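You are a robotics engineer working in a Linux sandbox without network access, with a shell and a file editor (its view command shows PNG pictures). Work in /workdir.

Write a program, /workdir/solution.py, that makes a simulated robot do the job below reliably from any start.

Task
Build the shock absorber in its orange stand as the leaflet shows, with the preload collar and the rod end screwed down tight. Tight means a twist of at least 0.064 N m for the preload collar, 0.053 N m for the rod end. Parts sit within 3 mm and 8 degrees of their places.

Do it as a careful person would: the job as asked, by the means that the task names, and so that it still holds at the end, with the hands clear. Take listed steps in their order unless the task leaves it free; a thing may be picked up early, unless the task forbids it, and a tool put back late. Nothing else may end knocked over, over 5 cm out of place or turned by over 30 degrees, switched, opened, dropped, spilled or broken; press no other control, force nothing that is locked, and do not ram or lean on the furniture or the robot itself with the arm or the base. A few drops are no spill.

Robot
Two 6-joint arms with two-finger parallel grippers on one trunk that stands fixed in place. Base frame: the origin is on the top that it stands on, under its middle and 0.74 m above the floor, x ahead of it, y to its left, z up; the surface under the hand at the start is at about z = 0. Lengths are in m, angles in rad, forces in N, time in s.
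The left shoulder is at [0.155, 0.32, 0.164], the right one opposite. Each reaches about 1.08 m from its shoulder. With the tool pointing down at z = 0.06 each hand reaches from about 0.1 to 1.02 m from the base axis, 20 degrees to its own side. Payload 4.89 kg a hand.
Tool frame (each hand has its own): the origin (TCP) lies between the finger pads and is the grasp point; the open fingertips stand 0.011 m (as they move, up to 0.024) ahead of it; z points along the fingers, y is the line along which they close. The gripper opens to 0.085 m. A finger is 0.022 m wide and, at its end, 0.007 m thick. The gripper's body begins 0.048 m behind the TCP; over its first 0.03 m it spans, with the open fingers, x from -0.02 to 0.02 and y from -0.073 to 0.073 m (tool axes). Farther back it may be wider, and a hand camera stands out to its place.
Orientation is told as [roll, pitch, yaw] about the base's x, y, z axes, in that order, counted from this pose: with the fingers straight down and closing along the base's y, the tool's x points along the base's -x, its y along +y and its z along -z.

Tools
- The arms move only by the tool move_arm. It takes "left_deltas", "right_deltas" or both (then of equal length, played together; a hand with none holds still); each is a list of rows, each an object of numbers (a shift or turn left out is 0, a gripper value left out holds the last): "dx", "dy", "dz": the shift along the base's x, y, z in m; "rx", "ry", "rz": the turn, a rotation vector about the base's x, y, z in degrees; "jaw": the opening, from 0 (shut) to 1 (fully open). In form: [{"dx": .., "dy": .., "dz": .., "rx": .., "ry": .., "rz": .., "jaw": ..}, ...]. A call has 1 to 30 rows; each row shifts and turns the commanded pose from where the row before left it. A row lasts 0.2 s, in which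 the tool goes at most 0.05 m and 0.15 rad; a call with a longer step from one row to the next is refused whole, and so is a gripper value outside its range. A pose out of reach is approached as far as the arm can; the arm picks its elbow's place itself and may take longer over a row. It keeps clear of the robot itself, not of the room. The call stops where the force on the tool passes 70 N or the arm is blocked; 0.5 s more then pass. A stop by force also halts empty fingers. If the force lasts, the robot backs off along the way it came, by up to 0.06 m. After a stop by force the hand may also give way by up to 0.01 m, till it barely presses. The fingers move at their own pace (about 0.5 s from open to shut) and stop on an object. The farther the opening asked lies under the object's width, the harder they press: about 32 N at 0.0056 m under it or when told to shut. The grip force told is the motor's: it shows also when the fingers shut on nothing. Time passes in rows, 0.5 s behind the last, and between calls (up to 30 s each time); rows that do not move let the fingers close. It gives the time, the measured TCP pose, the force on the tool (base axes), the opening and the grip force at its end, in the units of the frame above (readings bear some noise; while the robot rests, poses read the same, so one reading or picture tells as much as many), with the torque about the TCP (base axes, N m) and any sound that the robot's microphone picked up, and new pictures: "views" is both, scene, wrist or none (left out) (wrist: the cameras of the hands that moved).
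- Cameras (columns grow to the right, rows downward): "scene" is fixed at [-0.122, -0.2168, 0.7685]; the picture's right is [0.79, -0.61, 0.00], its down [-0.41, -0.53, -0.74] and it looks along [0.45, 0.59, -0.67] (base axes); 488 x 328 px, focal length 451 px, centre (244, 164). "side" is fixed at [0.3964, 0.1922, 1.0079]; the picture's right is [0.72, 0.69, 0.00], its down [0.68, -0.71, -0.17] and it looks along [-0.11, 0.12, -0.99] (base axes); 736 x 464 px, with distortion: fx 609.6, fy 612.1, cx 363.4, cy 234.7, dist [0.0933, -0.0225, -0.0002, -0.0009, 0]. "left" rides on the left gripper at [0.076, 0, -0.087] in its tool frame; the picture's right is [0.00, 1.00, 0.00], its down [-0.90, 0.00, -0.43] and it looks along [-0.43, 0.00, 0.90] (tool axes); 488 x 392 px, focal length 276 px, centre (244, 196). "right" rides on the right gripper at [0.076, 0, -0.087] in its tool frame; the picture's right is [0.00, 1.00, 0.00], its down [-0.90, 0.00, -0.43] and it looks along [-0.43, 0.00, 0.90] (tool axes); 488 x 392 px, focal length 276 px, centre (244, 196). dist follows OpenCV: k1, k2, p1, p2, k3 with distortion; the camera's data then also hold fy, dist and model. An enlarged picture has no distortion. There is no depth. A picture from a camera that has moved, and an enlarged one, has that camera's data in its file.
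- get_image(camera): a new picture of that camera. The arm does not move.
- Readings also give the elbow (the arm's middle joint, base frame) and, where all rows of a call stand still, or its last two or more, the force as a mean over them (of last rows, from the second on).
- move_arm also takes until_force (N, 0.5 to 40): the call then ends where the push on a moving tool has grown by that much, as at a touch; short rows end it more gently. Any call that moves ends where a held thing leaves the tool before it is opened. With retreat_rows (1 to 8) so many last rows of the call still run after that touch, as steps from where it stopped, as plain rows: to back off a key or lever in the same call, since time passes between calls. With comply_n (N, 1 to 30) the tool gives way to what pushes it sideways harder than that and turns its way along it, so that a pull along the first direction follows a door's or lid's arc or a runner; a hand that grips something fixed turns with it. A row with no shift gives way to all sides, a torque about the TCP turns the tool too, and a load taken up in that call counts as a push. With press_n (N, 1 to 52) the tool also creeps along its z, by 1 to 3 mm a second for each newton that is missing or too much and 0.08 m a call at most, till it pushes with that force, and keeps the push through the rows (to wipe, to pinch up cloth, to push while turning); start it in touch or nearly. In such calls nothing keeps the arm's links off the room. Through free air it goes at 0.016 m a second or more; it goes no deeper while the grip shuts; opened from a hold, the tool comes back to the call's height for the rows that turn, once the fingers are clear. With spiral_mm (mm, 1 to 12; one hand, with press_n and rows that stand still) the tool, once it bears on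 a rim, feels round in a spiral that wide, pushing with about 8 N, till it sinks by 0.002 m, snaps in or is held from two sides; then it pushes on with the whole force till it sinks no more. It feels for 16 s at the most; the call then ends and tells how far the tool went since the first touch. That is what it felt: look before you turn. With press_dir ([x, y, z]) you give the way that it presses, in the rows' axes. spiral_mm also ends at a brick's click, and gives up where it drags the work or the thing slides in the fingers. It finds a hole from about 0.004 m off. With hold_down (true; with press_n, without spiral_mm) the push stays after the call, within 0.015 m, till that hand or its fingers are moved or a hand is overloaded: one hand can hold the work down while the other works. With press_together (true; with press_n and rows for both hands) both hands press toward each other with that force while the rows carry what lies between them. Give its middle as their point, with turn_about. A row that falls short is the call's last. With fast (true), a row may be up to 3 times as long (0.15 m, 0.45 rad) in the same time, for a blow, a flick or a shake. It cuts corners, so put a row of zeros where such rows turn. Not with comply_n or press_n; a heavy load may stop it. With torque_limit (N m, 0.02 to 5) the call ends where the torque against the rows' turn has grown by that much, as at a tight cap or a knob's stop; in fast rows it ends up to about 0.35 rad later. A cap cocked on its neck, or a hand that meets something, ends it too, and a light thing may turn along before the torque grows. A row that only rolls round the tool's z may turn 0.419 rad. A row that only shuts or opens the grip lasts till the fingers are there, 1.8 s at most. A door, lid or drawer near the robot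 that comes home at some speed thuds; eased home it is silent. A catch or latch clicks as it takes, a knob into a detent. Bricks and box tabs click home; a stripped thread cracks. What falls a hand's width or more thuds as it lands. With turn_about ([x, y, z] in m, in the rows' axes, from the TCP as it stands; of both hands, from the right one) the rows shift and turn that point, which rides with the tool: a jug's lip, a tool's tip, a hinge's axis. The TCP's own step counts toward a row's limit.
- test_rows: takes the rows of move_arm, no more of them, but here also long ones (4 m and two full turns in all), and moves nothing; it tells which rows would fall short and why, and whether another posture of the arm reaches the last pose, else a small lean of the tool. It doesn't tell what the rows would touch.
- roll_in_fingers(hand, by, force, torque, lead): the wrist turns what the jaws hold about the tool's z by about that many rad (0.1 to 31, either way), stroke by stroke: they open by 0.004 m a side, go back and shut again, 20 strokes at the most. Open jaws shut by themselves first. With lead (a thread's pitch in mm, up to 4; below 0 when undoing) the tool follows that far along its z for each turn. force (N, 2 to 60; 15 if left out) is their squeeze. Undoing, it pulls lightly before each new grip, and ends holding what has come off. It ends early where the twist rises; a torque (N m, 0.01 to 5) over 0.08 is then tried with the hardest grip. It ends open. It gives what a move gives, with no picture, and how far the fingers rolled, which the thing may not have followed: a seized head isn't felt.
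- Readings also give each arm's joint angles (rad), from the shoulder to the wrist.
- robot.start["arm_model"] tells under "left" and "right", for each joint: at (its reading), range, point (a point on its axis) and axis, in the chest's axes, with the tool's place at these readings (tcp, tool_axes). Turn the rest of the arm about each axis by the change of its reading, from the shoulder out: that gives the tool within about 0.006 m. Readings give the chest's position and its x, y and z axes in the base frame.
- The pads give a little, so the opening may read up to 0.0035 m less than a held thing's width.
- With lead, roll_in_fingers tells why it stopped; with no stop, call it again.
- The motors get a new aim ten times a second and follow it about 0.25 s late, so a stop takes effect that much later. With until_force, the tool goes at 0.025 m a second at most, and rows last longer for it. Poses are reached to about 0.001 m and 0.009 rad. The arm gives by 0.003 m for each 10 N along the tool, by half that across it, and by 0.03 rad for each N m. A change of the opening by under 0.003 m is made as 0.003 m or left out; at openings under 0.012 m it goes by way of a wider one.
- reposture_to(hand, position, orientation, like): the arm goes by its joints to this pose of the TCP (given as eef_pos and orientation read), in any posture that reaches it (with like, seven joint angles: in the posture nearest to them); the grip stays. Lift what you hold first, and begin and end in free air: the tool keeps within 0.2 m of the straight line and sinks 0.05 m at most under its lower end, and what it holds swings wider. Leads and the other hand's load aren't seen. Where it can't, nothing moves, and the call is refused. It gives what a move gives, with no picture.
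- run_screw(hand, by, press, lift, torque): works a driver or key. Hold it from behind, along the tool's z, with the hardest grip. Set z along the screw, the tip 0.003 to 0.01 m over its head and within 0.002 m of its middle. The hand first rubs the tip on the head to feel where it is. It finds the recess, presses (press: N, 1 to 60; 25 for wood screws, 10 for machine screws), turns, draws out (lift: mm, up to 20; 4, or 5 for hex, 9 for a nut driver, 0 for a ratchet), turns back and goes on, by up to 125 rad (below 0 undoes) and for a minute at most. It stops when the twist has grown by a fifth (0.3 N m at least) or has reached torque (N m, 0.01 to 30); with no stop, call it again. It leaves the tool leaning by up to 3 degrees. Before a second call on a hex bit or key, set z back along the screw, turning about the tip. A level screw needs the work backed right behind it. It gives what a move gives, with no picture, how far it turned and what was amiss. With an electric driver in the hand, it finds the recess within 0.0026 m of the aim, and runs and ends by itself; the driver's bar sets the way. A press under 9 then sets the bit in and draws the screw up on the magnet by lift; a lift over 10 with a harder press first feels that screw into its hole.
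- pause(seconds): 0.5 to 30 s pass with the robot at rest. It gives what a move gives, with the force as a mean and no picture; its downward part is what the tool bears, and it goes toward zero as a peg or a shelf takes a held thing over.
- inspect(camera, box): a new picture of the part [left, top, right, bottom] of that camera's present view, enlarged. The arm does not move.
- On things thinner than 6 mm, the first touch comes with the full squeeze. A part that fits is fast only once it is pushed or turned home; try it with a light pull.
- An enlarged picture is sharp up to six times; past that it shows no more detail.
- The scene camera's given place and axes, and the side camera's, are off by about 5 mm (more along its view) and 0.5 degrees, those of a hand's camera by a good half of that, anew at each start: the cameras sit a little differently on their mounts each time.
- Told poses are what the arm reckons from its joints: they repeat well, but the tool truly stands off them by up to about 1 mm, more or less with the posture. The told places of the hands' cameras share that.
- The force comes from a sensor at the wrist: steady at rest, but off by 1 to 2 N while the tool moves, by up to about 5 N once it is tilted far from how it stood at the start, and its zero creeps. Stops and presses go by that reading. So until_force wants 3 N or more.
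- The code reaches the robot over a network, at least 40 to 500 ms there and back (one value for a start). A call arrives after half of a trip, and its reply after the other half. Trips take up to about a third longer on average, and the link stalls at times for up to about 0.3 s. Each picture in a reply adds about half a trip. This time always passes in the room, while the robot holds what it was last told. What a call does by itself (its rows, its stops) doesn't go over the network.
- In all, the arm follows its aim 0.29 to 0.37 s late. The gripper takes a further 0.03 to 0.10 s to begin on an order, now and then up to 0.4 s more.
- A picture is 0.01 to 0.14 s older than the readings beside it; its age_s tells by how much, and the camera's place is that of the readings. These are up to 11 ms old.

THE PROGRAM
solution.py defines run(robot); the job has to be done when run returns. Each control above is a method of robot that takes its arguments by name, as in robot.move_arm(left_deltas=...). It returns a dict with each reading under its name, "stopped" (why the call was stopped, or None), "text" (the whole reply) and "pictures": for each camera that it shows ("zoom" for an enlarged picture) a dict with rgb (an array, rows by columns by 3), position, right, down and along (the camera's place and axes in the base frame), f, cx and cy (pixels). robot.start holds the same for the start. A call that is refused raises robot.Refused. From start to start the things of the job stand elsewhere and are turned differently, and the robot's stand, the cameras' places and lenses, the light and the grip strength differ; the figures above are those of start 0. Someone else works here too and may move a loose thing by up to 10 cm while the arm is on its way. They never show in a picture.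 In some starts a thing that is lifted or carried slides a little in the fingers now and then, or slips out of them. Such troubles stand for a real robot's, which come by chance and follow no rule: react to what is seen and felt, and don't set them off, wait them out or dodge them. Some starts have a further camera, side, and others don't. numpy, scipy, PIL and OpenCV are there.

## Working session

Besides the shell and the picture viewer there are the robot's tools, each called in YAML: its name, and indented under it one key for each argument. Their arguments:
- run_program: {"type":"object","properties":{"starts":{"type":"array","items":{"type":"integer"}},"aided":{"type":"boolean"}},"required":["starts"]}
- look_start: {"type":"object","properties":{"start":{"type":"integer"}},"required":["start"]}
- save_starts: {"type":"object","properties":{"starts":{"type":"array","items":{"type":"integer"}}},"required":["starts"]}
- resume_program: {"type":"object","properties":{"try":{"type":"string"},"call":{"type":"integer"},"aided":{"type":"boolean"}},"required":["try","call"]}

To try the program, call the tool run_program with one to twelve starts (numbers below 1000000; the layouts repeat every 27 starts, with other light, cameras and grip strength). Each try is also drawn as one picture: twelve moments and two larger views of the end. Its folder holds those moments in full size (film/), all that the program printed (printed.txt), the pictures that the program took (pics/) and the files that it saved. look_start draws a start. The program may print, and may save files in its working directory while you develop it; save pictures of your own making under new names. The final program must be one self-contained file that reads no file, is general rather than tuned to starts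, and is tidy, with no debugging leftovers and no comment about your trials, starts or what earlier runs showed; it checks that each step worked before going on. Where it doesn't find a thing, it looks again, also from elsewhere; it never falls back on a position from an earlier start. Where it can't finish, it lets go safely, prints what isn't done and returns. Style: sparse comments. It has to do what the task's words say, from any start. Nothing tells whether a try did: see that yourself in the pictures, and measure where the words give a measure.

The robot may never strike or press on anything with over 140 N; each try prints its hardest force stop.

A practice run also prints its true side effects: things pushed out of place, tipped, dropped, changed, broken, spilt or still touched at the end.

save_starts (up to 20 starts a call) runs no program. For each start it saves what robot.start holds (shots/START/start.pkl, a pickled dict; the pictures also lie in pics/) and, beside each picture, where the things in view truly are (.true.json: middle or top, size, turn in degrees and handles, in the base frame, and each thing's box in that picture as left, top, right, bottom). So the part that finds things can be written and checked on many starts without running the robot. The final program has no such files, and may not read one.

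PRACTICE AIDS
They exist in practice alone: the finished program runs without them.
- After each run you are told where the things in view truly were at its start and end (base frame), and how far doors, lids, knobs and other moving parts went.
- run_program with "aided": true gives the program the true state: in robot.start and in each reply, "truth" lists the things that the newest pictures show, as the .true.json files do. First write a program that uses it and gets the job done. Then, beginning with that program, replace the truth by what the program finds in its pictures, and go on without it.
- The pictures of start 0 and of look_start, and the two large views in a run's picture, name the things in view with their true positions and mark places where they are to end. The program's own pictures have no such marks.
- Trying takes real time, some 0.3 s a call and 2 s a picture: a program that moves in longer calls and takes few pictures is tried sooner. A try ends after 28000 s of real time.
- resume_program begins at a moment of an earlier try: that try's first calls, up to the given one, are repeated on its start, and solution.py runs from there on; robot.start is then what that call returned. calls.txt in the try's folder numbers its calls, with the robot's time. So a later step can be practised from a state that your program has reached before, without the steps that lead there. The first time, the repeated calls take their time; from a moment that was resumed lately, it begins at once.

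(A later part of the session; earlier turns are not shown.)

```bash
    """The best fit to the picture, starting from any of the poses within reach of their places."""
    picture, fits = edges.picture, []
    for pose, shift in edges.search(poses, reach):
        ray = picture.ray(picture.project(pose.middle) + shift)
        ways = np.column_stack([freedom[0, :3], freedom[1, :3], -ray])
        slide = ways[:, :2] @ np.linalg.solve(ways, picture.eye - pose.middle)[:2]
        fits.append(refine(pose.moved(slide), edges, freedom))
    return max(fits, key=lambda pose: pose.match)


def resting(shape, at, axis):
    """The shape on the table with its axis that way and its middle over a place."""
    side = unit(np.cross(UP, axis)) if abs(axis[2]) < 0.999 else level(0)
    R = np.column_stack([side, np.cross(axis, side), axis])
    p = at - axis * shape.height / 2
    return Pose(shape, [p[0], p[1], -(shape.points @ R[2]).min()], R)


def identify(edges, shape, at, plate):
    """The part as it rests near a place, and whether that is flat on the table rather than on the stand's plate."""
    slope = -0.085 if shape is ROD_END else 0.0
    headings = rad(np.arange(0, 180 if shape.either_way else 360, 10))
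    kinds = [[resting(shape, at, unit(level(a) + slope * UP)) for a in headings]]
    if shape is not ROD_END:
        kinds += [[resting(shape, at, axis)] for axis in (UP, -UP)[:2 - shape.either_way]]
    fits = [(match(edges, poses, 0.02), True) for poses in kinds]
    if plate(at) < max(shape.width, shape.height) / 2 + 0.008:
        outward = min((level(a) for a in rad([0, 90, 180, 270])), key=lambda way: -plate(at + 0.02 * way))
        for poses in kinds:
            fits.append((match(edges, [pose.moved(PLATE_TOP * UP) for pose in poses], 0.02), False))
            propped = [pose.moved(0.0035 * UP, a * np.cross(UP, outward)) for pose in poses for a in rad([12, 22])]
            fits.append((match(edges, propped, 0.02, TIPPING), False))

    def merit(fit):
        pose, flat = fit
        points = pose.place(shape.points)
        sunk = plate(points[points[:, 2] < 0.004]).min(initial=1) < -0.002
        afloat = pose.foot() > 0.005 and plate(pose.middle * [1, 1, 0]) > 0
        return pose.match + 0.04 * (pose.axis[2] > 0.9) + 0.07 * flat - 0.15 * (sunk or afloat)

    log('identify', shape.name, np.round([f[0].match for f in fits], 2), np.round([merit(f) for f in fits], 2))
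    return max(fits, key=merit)
'''
open(f,'w').write(s)
sub(f,"def search(self, poses, reach, keep=3):","def search(self, poses, reach):")
sub(f,"key=lambda f: -f[0])[:keep]]","key=lambda f: -f[0])[:4]]")
sub(f,"STAND = Shape('stand'","PLATE_TOP = 0.006\nSTAND = Shape('stand'")
E
cat > dev/job.py <<'E'


# ---------------------------------------------------------------- the table

def barrier(x, top):
    """Everything ahead of x, up to a height."""
    return block((x + 1, 0), 0, 1, 3, top)


def bearing(v):
    return np.arctan2(v[1], v[0])


def apart(a, b):
    return np.linalg.norm((a - b)[:2])


class Table:
    """What is known of the table: the stand, the fixed things, and all that lies about."""

    def __init__(self):
        self.stand, self.stack_top = None, 0.092
        self.fixed, self.screens = [barrier(0.3, 0.27), barrier(0.7, 3)], []
        self.patches, self.spots = [], {shape: [] for shape in PARTS}

    def plate(self, top=PLATE_TOP):
        return block(self.stand.p, bearing(self.stand.R[:, 0]), 0.03, 0.042, top)

    def stack(self):
        if self.stand is None:
            return []
        at = self.stand.p
        return [block(at, bearing(self.stand.R[:, 0]), 0.02, 0.02, 0.037), post(at, 0.015, self.stack_top),
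                post(at, 0.003, 0.137)]

    def update(self, chart):
        """Replaces what was known by what the chart shows."""
        def unseen(things):
            return [t for t in things if not chart.shows(t[1][None])[0]]

        self.patches = unseen(self.patches)
        for colour in ('red', 'orange', 'yellow', 'green', 'blue'):
            for middle, yaw, length, width in chart.patches(colour):
                if self.plate()(middle) > 0.004 and chart.shows(middle[None])[0]:
                    top = 0.047 if colour == 'blue' else 0.02
                    self.patches.append((block(middle, yaw, length / 2, width / 2, top), middle, top))
        for shape, old in self.spots.items():
            self.spots[shape] = unseen(old) + chart.spots(shape.colour, max(shape.width, shape.height / 1.5) / 2)

    def candidates(self, shape, without=()):
        """The likeliest places of a part first."""
        def promise(spot):
            return spot[0] / (1 + (apart(spot[1], self.stand.p) / 0.4) ** 6)

        places = []
        for _, at in sorted(self.spots[shape], key=promise, reverse=True):
            if all(apart(at, other) > 0.02 for other in places + list(without)):
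                places.append(at)
        return places

    def loose(self, but, low=True):
        """Solids for the loose things, but for the one at a place; with low False, the tall ones alone."""
        things = [(solid, at) for solid, at, top in self.patches if low or top > 0.03]
        for shape, count in ((COUPLER, 1), (SEAT, 2), (ROD_END, 1)):
            if low and shape in self.spots:
                things += [(post(at, 0.016, 0.014), at) for at in self.candidates(shape)[:count]]
        return [solid for solid, at in things if but is None or apart(at, but) > 0.024]

    def obstacles(self, but, low=True):
        """What a hand has to keep clear of on the table; fingertips may come down on the plate."""
        return [self.plate(0.003)] + self.stack() + self.loose(but, low)


# ---------------------------------------------------------------- the job

TILT = rad(38.6)  # at this tilt the camera stands straight over what the fingers hold
SIGHT = rad(12.8)
HEADINGS = rad(np.arange(-180, 180, 10))
HOVER = 0.075
FAIR_MATCH, WEAK_MATCH = 0.42, 0.3

# offset moves the fingers ahead and up from their usual place; end is the tilt for setting the part down again,
# or None if it goes on the stack.
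Grasp = namedtuple('Grasp', 'arm heading tilt offset end')


def view_poses(side, target, distance, leans, headings):
    """Tool poses that see the target clear of the fingers, leaning from straight down by so many degrees."""
    away = bearing(target - shoulder(side))
    for lean in rad(leans):
        for way in rad([0, 45, -45, 90, -90, 135, -135, 180] if lean else [0]):
            for heading in headings:
                R = turn(lean * level(away + way - np.pi / 2)) @ tool_axes(heading, SIGHT)
                yield target - R @ (CAMERA_AT + distance * np.array([-np.sin(SIGHT), 0, np.cos(SIGHT)])), R


def fingers_at(point, heading, tilt, width):
    """The tool pose that brings the low end of the pads to a point."""
    R, share = tool_axes(heading, tilt), np.clip(tilt / TILT, -1, 1)
    rise = 0.011 * (1 - abs(share)) * abs(np.sin(tilt))
    return point + rise * UP - R @ [-0.011 * share, 0, finger_tip(width)], R


def grasp_pose(part, heading, tilt, offset=(0, 0)):
    point = part.p + part.shape.hold * part.axis
    point[2] = max(part.foot() + 0.001, point[2] - 0.008, 0.001)
    return fingers_at(point + offset[0] * level(heading) + offset[1] * UP, heading, tilt, part.shape.width)


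def lies(part):
    return abs(part.axis[2]) < 0.7


def stands(part):
    return not lies(part) and (part.axis[2] > 0 or part.shape.either_way)


class Builder:
    def __init__(self, robot):
        self.arms = {side: Arm(robot, side) for side in SIGN}
        self.table = Table()
        self.worker = self.active = None
        self.tried = []
        self.carried = False

    # moving about

    def other(self, arm):
        return self.arms['left' if arm.side == 'right' else 'right']

    def space(self, arm, solids, jaw=None, load=None):
        other = self.other(arm)
        robot = other.solids(Q_PARK if other is self.active else other.q) + MAST
        ball = load and [[*load.middle, np.hypot(load.shape.width, load.shape.height) / 2]]
        return Space(arm.side, arm.jaw if jaw is None else jaw, self.table.fixed + solids, robot, ball)

    def airspace(self, arm, jaw):
        """The space above all loose things."""
        return self.space(arm, self.table.stack() + [barrier(-1, 0.047)], jaw, arm.held)

    def park(self, arm):
        if effort(arm.q, Q_PARK) < 0.05:
            return
        space = self.airspace(arm, arm.jaw)
        way = space.path(arm.q, Q_PARK, 100)
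        room = space.room(np.linspace(arm.q, Q_PARK, 100))
        if way and arm.can_follow(poses_along(arm.side, way)):
            arm.play(poses_along(arm.side, way))
        elif room.min() > min(room[0], 0) - 0.02:
            log('REPOSTURE', arm.side, room[::10])
            arm.reposture(Q_PARK)

    def go(self, arm, poses, jaw=None, nearest=True, dip=0.0):
        """Takes the hand to one of the poses, from which it can go down by dip; False if there is no way to any."""
        if self.active is not arm:
            self.active = arm
            self.park(self.other(arm))
        jaw = arm.jaw if jaw is None else jaw
        there, on_the_way = self.airspace(arm, jaw), self.airspace(arm, min(jaw, arm.jaw))
        goals = [(q, pose) for pose in poses for q in [inverse(arm.side, *pose)] if q is not None]
        if nearest:
            goals.sort(key=lambda goal: effort(arm.q, goal[0]))
        for q, (p, R) in islice((goal for goal in goals if len(goals) == 1 or there.room(goal[0])[0] > 0), 8):
            way = on_the_way.path(arm.q, q)
            log('NOPATH', p, q) if not way else None
            run = way and poses_along(arm.side, way) + [(p, R)] * 2
            if run and arm.can_follow(run + [(p - z * UP, R) for z in np.linspace(0, dip, 8 if dip else 0)]):
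                arm.play(run, min(jaw, arm.jaw))
                if jaw > arm.jaw:
                    arm.grip(jaw)
                return True
        return False

    def travel(self, arm, pose, jaw=None):
        if not self.go(arm, [pose], jaw):
            raise Trouble('there is no free way for the arm')

    # looking

    def chart(self, arm, middle):
        other = self.other(arm)
        hiding = other.solids(other.q) + arm.solids(arm.q)[:6] + MAST + self.table.stack()
        return Chart(arm.look(), arm.jaw, middle, hiding + self.table.screens)

    def find_stand(self):
        for side, y in (('right', 0.1), ('right', -0.2), ('left', 0.3), ('left', 0.0), ('right', 0.3)):
            arm, middle = self.arms[side], np.array([0.28, y, 0])
            if not self.go(arm, view_poses(side, middle, 0.55, [0, 10], rad([180, 0, 160, -160])), nearest=False):
                continue
            for at, _, length, width in self.chart(arm, middle).patches('orange'):
                if 0.04 < min(length, width) and max(length, width) < 0.11:
                    guesses = [Pose(STAND, at * [1, 1, 0], turn(yaw * UP)) for yaw in rad(np.arange(-90, 90, 10))]
                    stand = match(Edges(arm.look(at, 0.15), STAND.colour), guesses, 0.025)
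                    log('stand', stand)
                    if stand.match > WEAK_MATCH:
                        return stand
        raise Trouble('the stand was not found')

    def survey(self, ahead, aside):
        """Looks the table over from four places round the stand."""
        arm, at, charts = self.worker, self.table.stand.p, []
        for x, y in ((ahead, -aside), (-0.8 * ahead, -aside), (-0.8 * ahead, aside), (ahead, aside)):
            poses = view_poses(arm.side, at + [x, y, 0], 0.45, [0, 10, 20, 30], rad([180, 0, 160, -160]))
            if self.go(arm, poses, MAX_JAW, nearest=False):
                charts.append(self.chart(arm, at))
        return charts

    def map_table(self):
        table, at = self.table, self.table.stand.p
        table.fixed = [barrier(at[0] + 0.09, 0.27), barrier(at[0] + 0.39, 3)]
        charts = self.survey(0.11, 0.17)
        edge = np.vstack([chart.paper_edge() for chart in charts] + [at])
        foot = leaflet_foot(edge[(np.abs(edge - at - [0.2, 0, 0]) < [0.15, 0.46, 1]).all(1)])
        log('leaflet', foot)
        if not foot:
            raise Trouble('the leaflet was not found')
        sides = [block(at + [1.15, y, 0], 0, 1, 1, 0.27) for y in (-1.45, 1.45)]
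        table.fixed = [easel(*foot), table.fixed[1]] + sides
        table.screens = [easel(*(end - [0.005, 0, 0] for end in foot))] + table.fixed[1:]
        for chart in charts:
            chart.hiding += table.screens
            table.update(chart)

    def over_rod(self, heading, height=0.15):
        return fingers_at(np.r_[self.rod[:2], height], heading, TILT, 0.03)

    def plan_swing(self):
        """The widest clockwise run of headings, half a turn at most, in which the hand can work low on the stand."""
        space = self.space(self.worker, self.table.loose(None, low=False), 0.04)
        free = [space.room_along([self.over_rod(h + d, z) for d in rad([5, -5]) for z in (0.04, 0.1, 0.2)]) > 0
                for h in HEADINGS]
        count, first = max((np.cumprod(np.roll(free[::-1], i + 1)).sum(), h) for i, h in enumerate(HEADINGS))
        if count < 5:
            raise Trouble('there is no room to work round the stand')
        self.heading = first - rad(5) * (count - 1)
        self.swing = min(rad(10) * (count - 1), np.pi)
        log('swing', self.worker.side, np.degrees(self.heading), np.degrees(self.swing), count)

    def calibrate(self):
        """Finds the camera's true place, and the rod's, from views of the body's red cap from all round."""
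        arm, sightings = self.worker, []
        cap = Pose(CAP, self.rod * [1, 1, 0] + CAP.seat * UP)
        slanted = list(view_poses(arm.side, cap.middle, 0.26, [35], HEADINGS[::4]))
        stops = [[self.over_rod(self.heading + share * self.swing, 0.17)] for share in (0.5, -0.5, 0)]
        stops += [[(p, R) for p, R in slanted if abs(wrap(bearing(p + R @ CAMERA_AT - cap.p) - way)) < 0.9]
                  for way in rad([70, 180, -70])]
        for poses in stops:
            if self.go(arm, poses, MAX_JAW):
                picture = arm.look(cap.middle, 0.06)
                seen = match(Edges(picture, CAP.colour), [cap], 0.018)
                log('cap', seen, picture)
                if seen.match > FAIR_MATCH:
                    sightings.append((picture, picture.project(seen.middle)))
                    cap = seen if len(sightings) == 1 else cap
        if len(sightings) < 3:
            raise Trouble('the shock body was not seen well')

        def misses(x):
            point, off = cap.middle + x[6:] / 1000, []
            for picture, pixel in sightings:
                picture.correct(x[:6] / 1000)
                off += list((picture.project(point) - pixel) / picture.scale(point) / 0.0004)
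            return np.r_[off, x / [2.5, 2.5, 2.5, 4, 4, 4, 20, 20, 0.4]]

        x = optimize.least_squares(misses, np.zeros(9), loss='soft_l1').x / 1000
        log('lens', x * 1000, misses(x * 1000)[:-9] * 0.4)
        arm.lens, self.rod = x[:6], np.r_[cap.p[:2] + x[6:8], ROD_TIP.seat]
        self.travel(arm, self.over_rod(self.heading))
        guess = Pose(STAND, self.rod * [1, 1, 0], self.table.stand.R)
        stand = match(Edges(arm.look(guess.p, 0.11), STAND.colour), [guess], 0.003)
        self.table.stand = stand if stand.match > WEAK_MATCH else guess
        tip = match(Edges(arm.look(self.rod, 0.03), ROD_TIP.colour), [Pose(ROD_TIP, self.rod)], 0.003)
        log('stand', stand, tip)
        if tip.match > FAIR_MATCH:
            self.rod = tip.p

    def peer(self, shape, at):
        """Looks at a place from aside; gives the part and whether it rests flat on the table, or None."""
        table, round_it = self.table, at + rings((18, 8))[::6]
        for arm in (self.worker, self.other(self.worker)):
            poses = list(view_poses(arm.side, at, 0.26, [35], HEADINGS[::3]))
            clear = [(p, R) for p, R in poses if in_sight(p + R @ CAMERA_AT, round_it, table.stack() + table.screens + MAST).all()]
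            if self.go(arm, clear, MAX_JAW) or self.go(arm, poses, MAX_JAW):
                table.update(self.chart(arm, table.stand.p))
                edges = Edges(arm.look(at, 0.09), shape.colour)
                part, flat = identify(edges, shape, at, table.plate())
                log('peer', part, flat, edges.picture)
                return (part, flat) if part.match > FAIR_MATCH else None
        return None

    def find(self, shape):
        for ahead, aside in ((0, 0), (0.11, 0.17), (0.06, 0.08), (0.16, 0.33)):
            for chart in self.survey(ahead, aside) if ahead else ():
                self.table.update(chart)
            looked = []
            for _ in range(4):
                for at in self.table.candidates(shape, looked)[:1]:
                    found = self.peer(shape, at)
                    if found:
                        return found
                    looked.append(at)
        raise Lost('it was not found')

    # choosing a grasp

    def opening(self, arm, shape):
        return shape.width + (0.01 if arm is self.worker else 0.016)

    def free_grasps(self, arm, part, low, tilts, offsets=((0, 0),)):
        """The grasps that touch nothing else, the easiest first, for setting the part down as it was."""
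        space = self.space(arm, self.table.obstacles(part.middle, low), self.opening(arm, part.shape))
        headings = bearing(part.axis) + np.array([0, np.pi]) if lies(part) else HEADINGS
        for tilt, offset in product(rad(tilts), offsets):
            found = []
            for heading in headings:
                p, R = grasp_pose(part, heading, tilt, offset)
                room = space.room_along([(p + z * UP, R) for z in (0, 0.012, 0.03, 0.05, HOVER)], close=True)
                if room > 0:
                    found.append((effort(arm.q, inverse(arm.side, p, R)) - 400 * min(room, 0.004), heading))
            yield from (Grasp(arm, heading, tilt, offset, tilt) for _, heading in sorted(found))

    def useful_grasps(self, part, low=True):
        """Grasps for putting the part on the stack or, if it has fallen over, for turning it a quarter turn back."""
        if part.shape is ROD_END:
            for grasp in self.free_grasps(self.worker, part, low, [53, 50, 56, 47]):
                if part.lean(grasp.heading) < 0:
                    yield grasp._replace(end=None)
        elif stands(part):
            for grasp in self.free_grasps(self.worker, part, low, [np.degrees(TILT)]):
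                yield grasp._replace(end=None)
        else:
            for arm in (self.worker, self.other(self.worker)):
                for grasp in self.free_grasps(arm, part, low, [52, 45, -36, -44, 38]):
                    if not lies(part) or part.shape.either_way or part.lean(grasp.heading) * grasp.tilt < 0:
                        yield grasp._replace(end=max(grasp.tilt - np.sign(grasp.tilt) * np.pi / 2, rad(-42)))

    def shifting_grasps(self, part, low):
        """Grasps by either arm for moving the part into the open."""
        upright, slanted = [0, 12, -12, 25, -25], [38, 47, 56, -36, -44]
        for tilts, offsets in ((upright + slanted, [(0, 0)]), (upright, [(0.006, 0), (-0.006, 0)]),
                               (slanted + upright, [(0, 0.005)]), (upright, [(0.006, 0.005), (-0.006, 0.005)])):
            for arm in (self.worker, self.other(self.worker)):
                yield from self.free_grasps(arm, part, low, tilts, offsets)

    def untried(self, part, grasp):
        """Notes the grasp; False if one much like it has failed there before."""
        if any(apart(at, part.middle) < 0.01 and (old.arm, old.tilt, old.offset) == (grasp.arm, grasp.tilt, grasp.offset)
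               and abs(wrap(old.heading - grasp.heading)) < rad(15) for at, old in self.tried):
            return False
        self.tried.append((part.middle, grasp))
        return True

    # handling

    def take(self, arm, part, p, R, loosely=False):
        """Comes down round the part and shuts the fingers on it."""
        clear = np.ptp(part.place(part.shape.points)[:, 2]) + (0.009 if loosely else 0.004)
        arm.settle(p + clear * UP, R)
        if arm.lower(clear):
            if arm.p[2] > p[2] + (0.0065 if loosely else 0.003):
                raise Trouble('the fingers came down on something')
            arm.line(arm.p + 0.0005 * UP)
        held = part.in_tool(arm.p, arm.R)
        arm.grip(part.shape.jaw)
        log('grip', arm.width, arm.squeeze, arm.p - p)
        if not arm.grips(part.shape.width, 0.009 if loosely else 0.0045):
            raise Trouble('the fingers did not close on it')
        arm.held = held.moved(np.array([0, -held.middle[1], 0]))

    def pick(self, part, grasp):
        """Takes the part up, from right over it."""
        arm, shape, heading = grasp.arm, part.shape, grasp.heading
        edges = Edges(arm.look(part.middle, 0.03 + shape.height), shape.colour)
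        seen = match(edges, [part], 0.01)
        log('hover', seen, edges.picture)
        if seen.match < WEAK_MATCH + 0.05:
            raise Trouble('it is no longer where it was seen')
        if lies(part):
            heading += wrap(bearing(seen.axis) - bearing(part.axis))
        p, R = grasp_pose(seen, heading, grasp.tilt, grasp.offset)
        arm.line(p + HOVER * UP, R)
        self.take(arm, seen, p, R, loosely=grasp.end is not None)
        arm.line(arm.aim_p + HOVER * UP)
        self.tried = []

    def release(self, arm):
        shape, arm.held = arm.held.shape, None
        arm.grip(self.opening(arm, shape))

    def set_down(self, arm, tilt):
        """Puts the held part on an open place from which the job can go on with it."""
        table, shape, balls = self.table, arm.held.shape, hand_balls(arm.width)
        space = self.space(arm, table.obstacles(arm.p), self.opening(arm, shape))
        places = [table.stand.p + r * level(a) for r in (0.11, 0.15, 0.19, 0.23) for a in HEADINGS[::2]]
        places = [at for at in places if min(s(at) for s in space.solids + space.robot_solids) > 0.05 < apart(at, arm.p)]
        margins = np.where(np.arange(len(balls)) < FINGERTIP_BALLS, 0.001, 0.006)
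        for at in sorted(places, key=lambda at: apart(at, arm.p)):
            for heading in sorted(HEADINGS[::2], key=lambda h: level(h + np.pi / 2) @ arm.R[:, 1]):
                R = tool_axes(heading, tilt)
                part = arm.held.on_tool(np.zeros(3), R)
                p = at - part.middle
                p[2] = -min(part.foot(), (balls[:, :3] @ R[2] - balls[:, 3] - margins).min())
                if space.room_along([(p + z * UP, R) for z in (0, 0.03, HOVER)], close=True) <= 0:
                    continue
                if not any(self.useful_grasps(resting(shape, at, unit(part.axis * ([1, 1, 0] if lies(part) else UP))))):
                    if lies(part):
                        continue
                    break
                if self.go(arm, [(p + HOVER * UP, R)], dip=HOVER):
                    log('set down', at, np.degrees([heading, tilt]), part.axis, p[2] + part.foot())
                    arm.line(p + 0.014 * UP)
                    arm.lower(0.014)
                    self.release(arm)
                    table.spots[shape] = [(1.0, at)]
                    arm.line(arm.aim_p + HOVER * UP, step=0.01)
                    return
        raise Trouble('there is no open place to set it down')

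    def fetch(self, shape):
        """Picks the part up for the stack, or else moves or turns it to make that possible; True if it is held."""
        part, flat = self.find(shape)
        for low in (True, False):
            for grasp in chain(self.useful_grasps(part, low) if flat else (), self.shifting_grasps(part, low)):
                p, R = grasp_pose(part, grasp.heading, grasp.tilt, grasp.offset)
                jaw = self.opening(grasp.arm, shape)
                if self.untried(part, grasp) and self.go(grasp.arm, [(p + HOVER * UP, R)], jaw, dip=HOVER):
                    log('grasp', grasp.arm.side, low, np.degrees(grasp[1:3]), grasp.offset, grasp.end and np.degrees(grasp.end))
                    self.pick(part, grasp)
                    if grasp.end is not None:
                        self.set_down(grasp.arm, grasp.end)
                    return grasp.end is None
        self.tried = []
        raise Trouble('the fingers cannot get round it')

    # on the stack

    def measure_held(self):
        """Sees where the part now sits in the fingers."""
        arm, shape = self.worker, self.worker.held.shape
        if not arm.grips(shape.width):
            raise Trouble('the fingers no longer hold it square')
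        part = arm.held.on_tool(arm.p, arm.R)
        edges = Edges(arm.look(part.middle, 0.045), shape.colour)
        shifts, spins = np.split(np.kron(np.eye(2), edges.picture.axes.T), 2)
        if shape is ROD_END:
            seen = match(edges, [part], 0.009, np.array([shifts[0], FREE[2]]))
            seen = part.moved((seen.p - part.p) * UP) if seen.match > WEAK_MATCH else part
        else:
            seen = match(edges, [part], 0.008, np.vstack([shifts, spins[:2 * (shape is BUMP_STOP)]]))
        log('held', seen, edges.picture, part)
        if seen.match > WEAK_MATCH:
            arm.held = seen.in_tool(arm.p, arm.R)

    def upright_pose(self, point, heading):
        """The tool pose that holds the part upright with its foot at a point."""
        held = self.worker.held
        R = tool_axes(heading, np.arctan2(held.axis[0], -held.axis[2]))
        R = turn(np.cross(R @ held.axis, UP)) @ R
        return point - R @ held.p, R

    def foot_height(self):
        return self.worker.held.on_tool(self.worker.p, self.worker.R).p[2]

    def lower_on(self, nudge, heading, lowest):
        """Lowers the held part over the rod; True if it touched before its foot got that low."""
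        arm = self.worker
        arm.settle(*self.upright_pose(self.rod + nudge + 0.006 * UP, heading))
        self.own_weight = arm.weigh()
        touched = arm.lower(self.rod[2] + 0.006 - lowest)
        log('lowered', touched, nudge, self.foot_height(), arm.held.shape.seat, self.own_weight)
        return touched

    def lift_off(self):
        """Lifts the held part back off the rod, unless it has caught hold and takes the body along."""
        arm = self.worker
        arm.line(arm.p + 0.003 * UP)
        extra = arm.weigh() - self.own_weight
        log('lift', extra)
        if extra > 0.4:
            arm.lower(0.005)
            return False
        arm.rise_to(arm.aim_p[2] + self.rod[2] + 0.006 - self.foot_height(), 0.006)
        return True

    def slip_on(self):
        """Lowers a ring over the rod until it rests on the stack, or is far enough on to slide home."""
        arm, shape, heading = self.worker, self.worker.held.shape, self.heading
        home = self.rod[2] - 0.006 if shape in (BUMP_STOP, SEAT) else shape.seat + 0.007
        self.travel(arm, self.upright_pose(self.rod + 0.03 * UP, heading))
        for nudge in [0 * UP] * 2 + [0.0009 * level(heading + a) for a in rad([0, 180, 90, 270])]:
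            arm.line(*self.upright_pose(self.rod + 0.012 * UP, heading), still=2)
            self.measure_held()
            touched = self.lower_on(nudge, heading, shape.seat - 0.01)
            if touched and self.foot_height() < home or not self.lift_off():
                self.release(arm)
                arm.rise_to(0.165)
                return
        raise Trouble('it would not go over the rod')

    def rod_end_heading(self):
        """A heading for setting the rod end down, such that its eye comes parallel as it comes tight."""
        arm = self.worker
        space = self.space(arm, [], load=arm.held)
        for turns, half in product(sorted(np.arange(0.25, 0.6, 0.02), key=lambda t: abs(t - 0.42)), (0, np.pi)):
            heading = self.eye_heading + 2 * np.pi * turns + half
            p, R = self.upright_pose(self.rod + 0.03 * UP, heading)
            poses = [(p, R), (p - 0.035 * UP, R), (p - 0.03 * UP - 0.05 * R[:, 2], R)]
            if space.room_along(poses) > 0 and self.go(arm, [(p, R)], dip=0.035):
                log('rod end heading', turns, np.degrees(heading))
                return heading
        raise Trouble('there is no room to set it on the rod')

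    def start_rod_end(self):
        """Feels for the rod's tip with the rod end's rim, then tries place after place until it sinks onto the thread."""
        arm, self.bore = self.worker, self.rod_end_heading()
        along, aside = level(self.bore), level(self.bore + np.pi / 2)
        grid = [(2 * i + j % 2, 1.6 * j) for i in range(-4, 4) for j in (0, 1, -1)]
        grid.sort(key=lambda at: np.hypot(at[0] / 2.5, at[1] / 0.9))
        arm.line(*self.upright_pose(self.rod + 0.008 * UP, self.bore), still=2)
        self.measure_held()
        rim = None
        for x, y in [(0, 4)] + grid[:17]:
            touched = self.lower_on((x * along + y * aside) / 1000, self.bore, ROD_END.seat - 0.004)
            self.measure_held()
            if rim is None and touched:
                rim = np.clip(self.foot_height(), self.rod[2] - 0.0015, self.rod[2] + 0.0015)
            log('foot', self.foot_height(), rim)
            if touched and self.foot_height() < rim - 0.0018 or not self.lift_off():
                self.release(arm)
                arm.line(arm.aim_p - 0.05 * arm.aim_R[:, 2])
                return
        raise Trouble('it would not go over the rod')

    def on_stack(self, shape):
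        """The part's pose on the rod as seen from aside, or None if it is not there."""
        arm, table, top = self.worker, self.table, self.table.stack_top
        table.stack_top = max(top, shape.seat + shape.height + 0.001)
        at = np.r_[self.rod[:2], max(shape.seat, 0.08) + shape.height / 2]
        poses = view_poses(arm.side, at, 0.22, [55], HEADINGS[::3])
        poses = [(p, R) for p, R in poses if shape is not ROD_END or abs((p + R @ CAMERA_AT - at) @ level(self.bore)) > 0.1]
        if not self.go(arm, poses, MAX_JAW):
            raise Trouble('the stack cannot be seen')
        edges = Edges(arm.look(at, 0.06 if shape is ROD_END else 0.11), shape.colour)
        freedom = np.array([np.r_[unit(np.cross(edges.picture.axes[:, 2], UP)), 0, 0, 0], FREE[2], FREE[5]])
        yaws = self.bore + rad(np.arange(0, 180, 15)) if shape is ROD_END else [0]
        guesses = [Pose(shape, np.r_[self.rod[:2], z], turn(yaw * UP))
                   for z in np.arange(shape.seat - 0.002, 0.135, 0.008) for yaw in yaws]
        seen = match(edges, guesses, 0.006, freedom)
        log('stack', seen, edges.picture, seen.p[2] - shape.seat)
        if seen.match < WEAK_MATCH and shape is not ROD_END:
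            askew = [pose.moved(0 * UP, 0.35 * level(a)) for pose in guesses for a in HEADINGS[::4]]
            seen = match(edges, askew, 0.008, np.vstack([freedom, FREE[3:5]]))
            seen.match -= 0.05
            log('askew', seen, edges.picture)
        if seen.match < WEAK_MATCH:
            table.stack_top = top
            return None
        return seen

    def take_off(self, part):
        """Takes a part that hangs too high or askew off the rod, and back to the table."""
        arm, shape = self.worker, part.shape
        part = Pose(shape, np.r_[self.rod[:2], part.middle[2] - shape.height / 2])
        self.travel(arm, self.over_rod(self.heading, 0.17), shape.width + 0.018)
        self.take(arm, part, *grasp_pose(part, self.heading, TILT), loosely=True)
        self.recover()

    def tighten_collar(self):
        """Screws the collar down in swings of the tilted hand, until the twist stops two of them right at their start."""
        arm = self.worker

        def pose(heading):
            return self.over_rod(heading, COLLAR.seat + 0.001 - 0.001 * min(self.turns, 4))

        def swing(start, stop):
            return [pose(h) for h in np.linspace(start, stop, int(abs(stop - start) / 0.13) + 2)[1:]]

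        self.plan_swing()
        for half in self.swing * np.array([0.5, 0.4, 0.3, 0.2]):
            first, last = self.heading + half, self.heading - half
            if self.go(arm, [self.over_rod(first)], 0.04) and arm.can_follow([pose(first)] + swing(first, last)):
                break
        else:
            raise Trouble('there is no room to turn it')
        if arm.line(*pose(first), step=0.01, until_force=8):
            raise Trouble('the fingers came down on something')
        stops = 0
        while self.turns < 6:
            arm.grip(COLLAR.width - 0.008)
            if not arm.grips(COLLAR.width):
                raise Trouble('the fingers did not close on it')
            stopped = arm.play(swing(first, last), torque_limit=0.22)
            turned = wrap(first - bearing(arm.R[:, 0]) - half) + half
            self.turns += turned / 2 / np.pi
            log('collar', round(self.turns, 2), stopped, np.degrees(turned).round(), arm.squeeze)
            arm.grip(0.04)
            stops = stops + 1 if stopped and turned < rad(35) else 0
            if stops >= (2 if self.turns > 3.7 else 5):
                arm.rise_to(0.165)
                return
            arm.play(swing(first - turned, first))
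        self.turns = 4.0
        raise Trouble('it did not come tight')

    def tighten_rod_end(self):
        """Turns the rod end by the flats of its eye, stopping only where the eye is parallel to the lower one."""
        arm = self.worker

        def pose(heading, lift=0.0):
            return fingers_at(np.r_[self.rod[:2], 0.15 + lift - 0.0007 * min(self.turns, 6.5)], heading, 0, 0.007)

        def swing(start, stop, step):
            arm.play([pose(h) for h in np.linspace(start, stop, int(abs(stop - start) / step) + 2)[1:]])

        space = self.space(arm, [], 0.022)
        ends = self.eye_heading + rad([90, -90]) - rad(2)  # the body turns by that much in its stand
        end = max(ends, key=lambda e: space.room_along([pose(e + a) for a in np.linspace(0, np.pi, 13)]))
        start = end + (self.bore + np.pi / 2 - end) % np.pi
        self.travel(arm, pose(start, 0.04), 0.022)
        arm.settle(*pose(start, 0.014))
        if arm.lower(0.014):
            raise Trouble('the fingers came down on it')
        while self.turns < 7.2:
            arm.grip(0)
            if not 0.004 < arm.width < 0.009:
                raise Trouble('the fingers did not close on its eye')
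            self.turns += (start - end) / 2 / np.pi
            swing(start, end, 0.3 if self.turns < 5.9 else 0.12)
            twist = arm.moment[2]
            arm.grip(0.022)
            twist, self.bore = twist - arm.moment[2], self.eye_heading
            log('rod end', round(self.turns, 2), round(twist, 3))
            if twist > 0.08 and self.turns > 5:
                arm.line(*pose(end, 0.05))
                return
            start = end + np.pi
            swing(end, start, 0.4)
        self.turns = 6.0
        raise Trouble('it did not come tight')

    # the steps

    def recover(self):
        """Gets the hand clear; what it still holds goes back on the table."""
        arm = self.active
        if arm.held and not arm.grips(arm.width):
            arm.held = None
        if not arm.held:
            arm.grip(min(max(arm.jaw, arm.width + 0.012), MAX_JAW))
        arm.rise_to(0.2 if apart(arm.p, self.rod) < 0.05 else 0.1, 0.01)
        if arm.held:
            part = arm.held.on_tool(arm.p, arm.R)
            tilt = np.arctan2(arm.R[2, 0], -arm.R[2, 2])
            self.set_down(arm, rad(53) if part.shape is ROD_END and not lies(part) else tilt)

    def prepare(self):
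        self.table.stand = self.find_stand()
        self.worker = self.arms['left' if self.table.stand.p[1] < 0 else 'right']
        self.rod = np.r_[self.table.stand.p[:2], ROD_TIP.seat]
        self.map_table()
        self.plan_swing()
        self.calibrate()
        self.eye_heading = self.bore = bearing(self.table.stand.R[:, 0])
        return True

    def advance(self, shape):
        """Takes the next step with a part; True once it sits on the stack and, if it has a thread, is tight."""
        threaded = shape in (COLLAR, ROD_END)
        part = self.on_stack(shape) if self.carried else None
        if part is None:
            self.carried = False
            if self.fetch(shape):
                self.carried, self.turns = True, 0.0
                self.start_rod_end() if shape is ROD_END else self.slip_on()
            return False
        if shape is not ROD_END and (part.p[2] > shape.seat + (0.005 if threaded else 0.0028) or part.axis[2] < 0.98):
            self.take_off(part)
            return False
        if threaded:
            self.tighten_collar() if shape is COLLAR else self.tighten_rod_end()
            part = self.on_stack(shape)
            if part is None or part.p[2] > shape.seat - 0.0015:
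                raise Trouble('it has not gone down its thread')
        del self.table.spots[shape]
        self.carried = False
        return True

    def persist(self, name, step, tries):
        """Repeats a step until it is done, getting the hand clear after each mishap."""
        upset, losses = False, 0
        for _ in range(tries):
            try:
                if upset:
                    self.recover()
                upset = False
                if step():
                    return
            except Trouble as trouble:
                print(f'{name}: {trouble}')
                log('TROUBLE', trouble)
                upset, losses = True, losses + isinstance(trouble, Lost)
                self.carried |= isinstance(trouble, Lost)
                if losses > 1:
                    break
        raise Trouble(f'gave up on the {name}')

    def build(self):
        self.persist('stand', self.prepare, 3)
        for shape in PARTS:
            self.persist(shape.name, lambda: self.advance(shape), 24)

    def stand_back(self):
        arm = self.active
        try:
            self.recover()
        except Trouble:
            if arm.held:
                arm.lower(arm.p[2])
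                self.release(arm)
                arm.rise_to(0.2)
        self.park(arm)


def run(robot):
    builder = Builder(robot)
    try:
        builder.build()
        print('The shock absorber is built.')
    except Trouble as trouble:
        print(f'Not done, {trouble}. Still to fit: {", ".join(shape.name for shape in builder.table.spots)}.')
    try:
        builder.stand_back()
    except Trouble as trouble:
        print(f'The arm stays where it is: {trouble}')
E
python3 - <<'E'
def sub(f,a,b):
    s=open(f).read(); assert s.count(a)==1,(f,a,s.count(a)); open(f,'w').write(s.replace(a,b))
sub('/workdir/dev/arm.py','''    def line(self''','''    def grips(self, width, under=0.0045):
        """Whether the fingers press on something about that wide."""
        return max(width - under, 0.003) < self.width < width + 0.003 and self.squeeze > 2

    def line(self''')
sub('/workdir/dev/job.py',"""        self.worker = self.active = None
""","""        self.worker = self.active = None
        self.rod = np.zeros(3)
""")
s=open('/workdir/dev/hook.py').read(); a=s.index('def side_look'); b=s.index('real_run=run'); open('/workdir/dev/hook.py','w').write(s[:a]+s[b:])
E
./mk.sh
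cat > off2.py <<'E'
from off import *
import time
for n in range(27):
    for i,s in enumerate(PARTS[:-1]):
        b,th=builder(n,i)
        if s.name not in th: continue
        part=resting(s,np.array(th[s.name]['centre']),UP); t=time.time()
        if len(list(b.useful_grasps(part)))>=3: continue
        G=list(islice(chain(b.useful_grasps(part),b.shifting_grasps(part,True)),200))
        print(n,s.name,part.middle[:2]-b.rod[:2],len(G),[(g.arm.side[0],round(np.degrees(g.heading)),round(np.degrees(g.tilt)),g.offset) for g in G[:5]],'%.0fs'%(time.time()-t))
E
python3 off2.py
```

```text
0 preload collar [-0.05   0.023] 58 [('r', 0, 0, (0, 0)), ('r', 10, 0, (0, 0)), ('r', 20, 12, (0, 0)), ('r', 30, 12, (0, 0)), ('r', -160, -12, (0, 0))] 5s
3 preload collar [-0.003  0.204] 200 [('r', 140, 39, (0, 0)), ('r', 150, 39, (0, 0)), ('r', 110, 12, (0, 0)), ('r', 120, 12, (0, 0)), ('r', 100, 12, (0, 0))] 1s
5 bump stop [-0.04  -0.007] 0 [] 3s
5 long spring [-0.013  0.077] 200 [('r', -140, 0, (0, 0)), ('r', -130, 0, (0, 0)), ('r', -120, 0, (0, 0)), ('r', -110, 0, (0, 0)), ('r', 160, 0, (0, 0))] 3s
6 long spring [-0.053  0.232] 110 [('r', 140, 39, (0, 0)), ('r', 120, 25, (0, 0)), ('r', -60, -25, (0, 0)), ('r', 140, 38, (0, 0)), ('r', -50, -36, (0, 0))] 2s
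8 long spring [-0.092  0.022] 189 [('r', 90, 39, (0, 0)), ('r', 60, 39, (0, 0)), ('r', -160, 12, (0, 0)), ('r', -170, 12, (0, 0)), ('r', 90, 12, (0, 0))] 4s
9 bump stop [0.02  0.189] 200 [('r', -160, 0, (0, 0)), ('r', -150, 0, (0, 0)), ('r', -170, 0, (0, 0)), ('r', -140, 0, (0, 0)), ('r', -180, 0, (0, 0))] 1s
9 long spring [-0.01   0.107] 200 [('r', 20, 39, (0, 0)), ('r', 30, 39, (0, 0)), ('r', -160, 0, (0, 0)), ('r', -150, 0, (0, 0)), ('r', -170, 0, (0, 0))] 1s
11 spring seat [-0.038  0.08 ] 200 [('r', 30, 39, (0, 0)), ('r', -170, 39, (0, 0)), ('r', -130, 0, (0, 0)), ('r', -120, 0, (0, 0)), ('r', -180, 0, (0, 0))] 2s
14 bump stop [-0.037 -0.035] 51 [('l', 70, 38, (0, 0.005)), ('l', 60, 38, (0, 0.005)), ('l', 60, 47, (0, 0.005)), ('l', 70, 47, (0, 0.005)), ('l', 80, 47, (0, 0.005))] 7s
15 spring coupler [-0.047  0.094] 200 [('r', -180, 39, (0, 0)), ('r', 150, 12, (0, 0)), ('r', 140, 12, (0, 0)), ('r', 130, 12, (0, 0)), ('r', 120, 12, (0, 0))] 2s
15 long spring [0.172 0.137] 200 [('r', 80, 39, (0, 0)), ('r', 0, 39, (0, 0)), ('r', 90, 12, (0, 0)), ('r', 80, 12, (0, 0)), ('r', -120, -12, (0, 0))] 1s
17 bump stop [0.04  0.024] 112 [('r', -180, 25, (0, 0)), ('r', 0, -25, (0, 0)), ('r', 10, -25, (0, 0)), ('r', 0, -36, (0, 0)), ('r', 10, -36, (0, 0))] 5s
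17 long spring [-0.012  0.059] 171 [('r', -120, 0, (0, 0)), ('r', -110, 0, (0, 0)), ('r', -100, 0, (0, 0)), ('r', 140, 0, (0, 0)), ('r', -50, 0, (0, 0))] 5s
19 long spring [0.008 0.077] 200 [('r', 170, 39, (0, 0)), ('r', -180, 39, (0, 0)), ('r', -150, 0, (0, 0)), ('r', -140, 0, (0, 0)), ('r', -130, 0, (0, 0))] 1s
20 spring coupler [0.041 0.069] 200 [('r', 160, 39, (0, 0)), ('r', 150, 39, (0, 0)), ('r', -150, 0, (0, 0)), ('r', -160, 0, (0, 0)), ('r', -90, 0, (0, 0))] 1s
20 bump stop [-0.016  0.068] 195 [('r', -130, 0, (0, 0)), ('r', -120, 0, (0, 0)), ('r', -110, 0, (0, 0)), ('r', -100, 0, (0, 0)), ('r', 140, 0, (0, 0))] 3s
24 spring seat [-0.073  0.013] 140 [('r', 50, 39, (0, 0)), ('r', -150, 0, (0, 0)), ('r', -140, 0, (0, 0)), ('r', -60, 0, (0, 0)), ('r', -50, 0, (0, 0))] 4s
```

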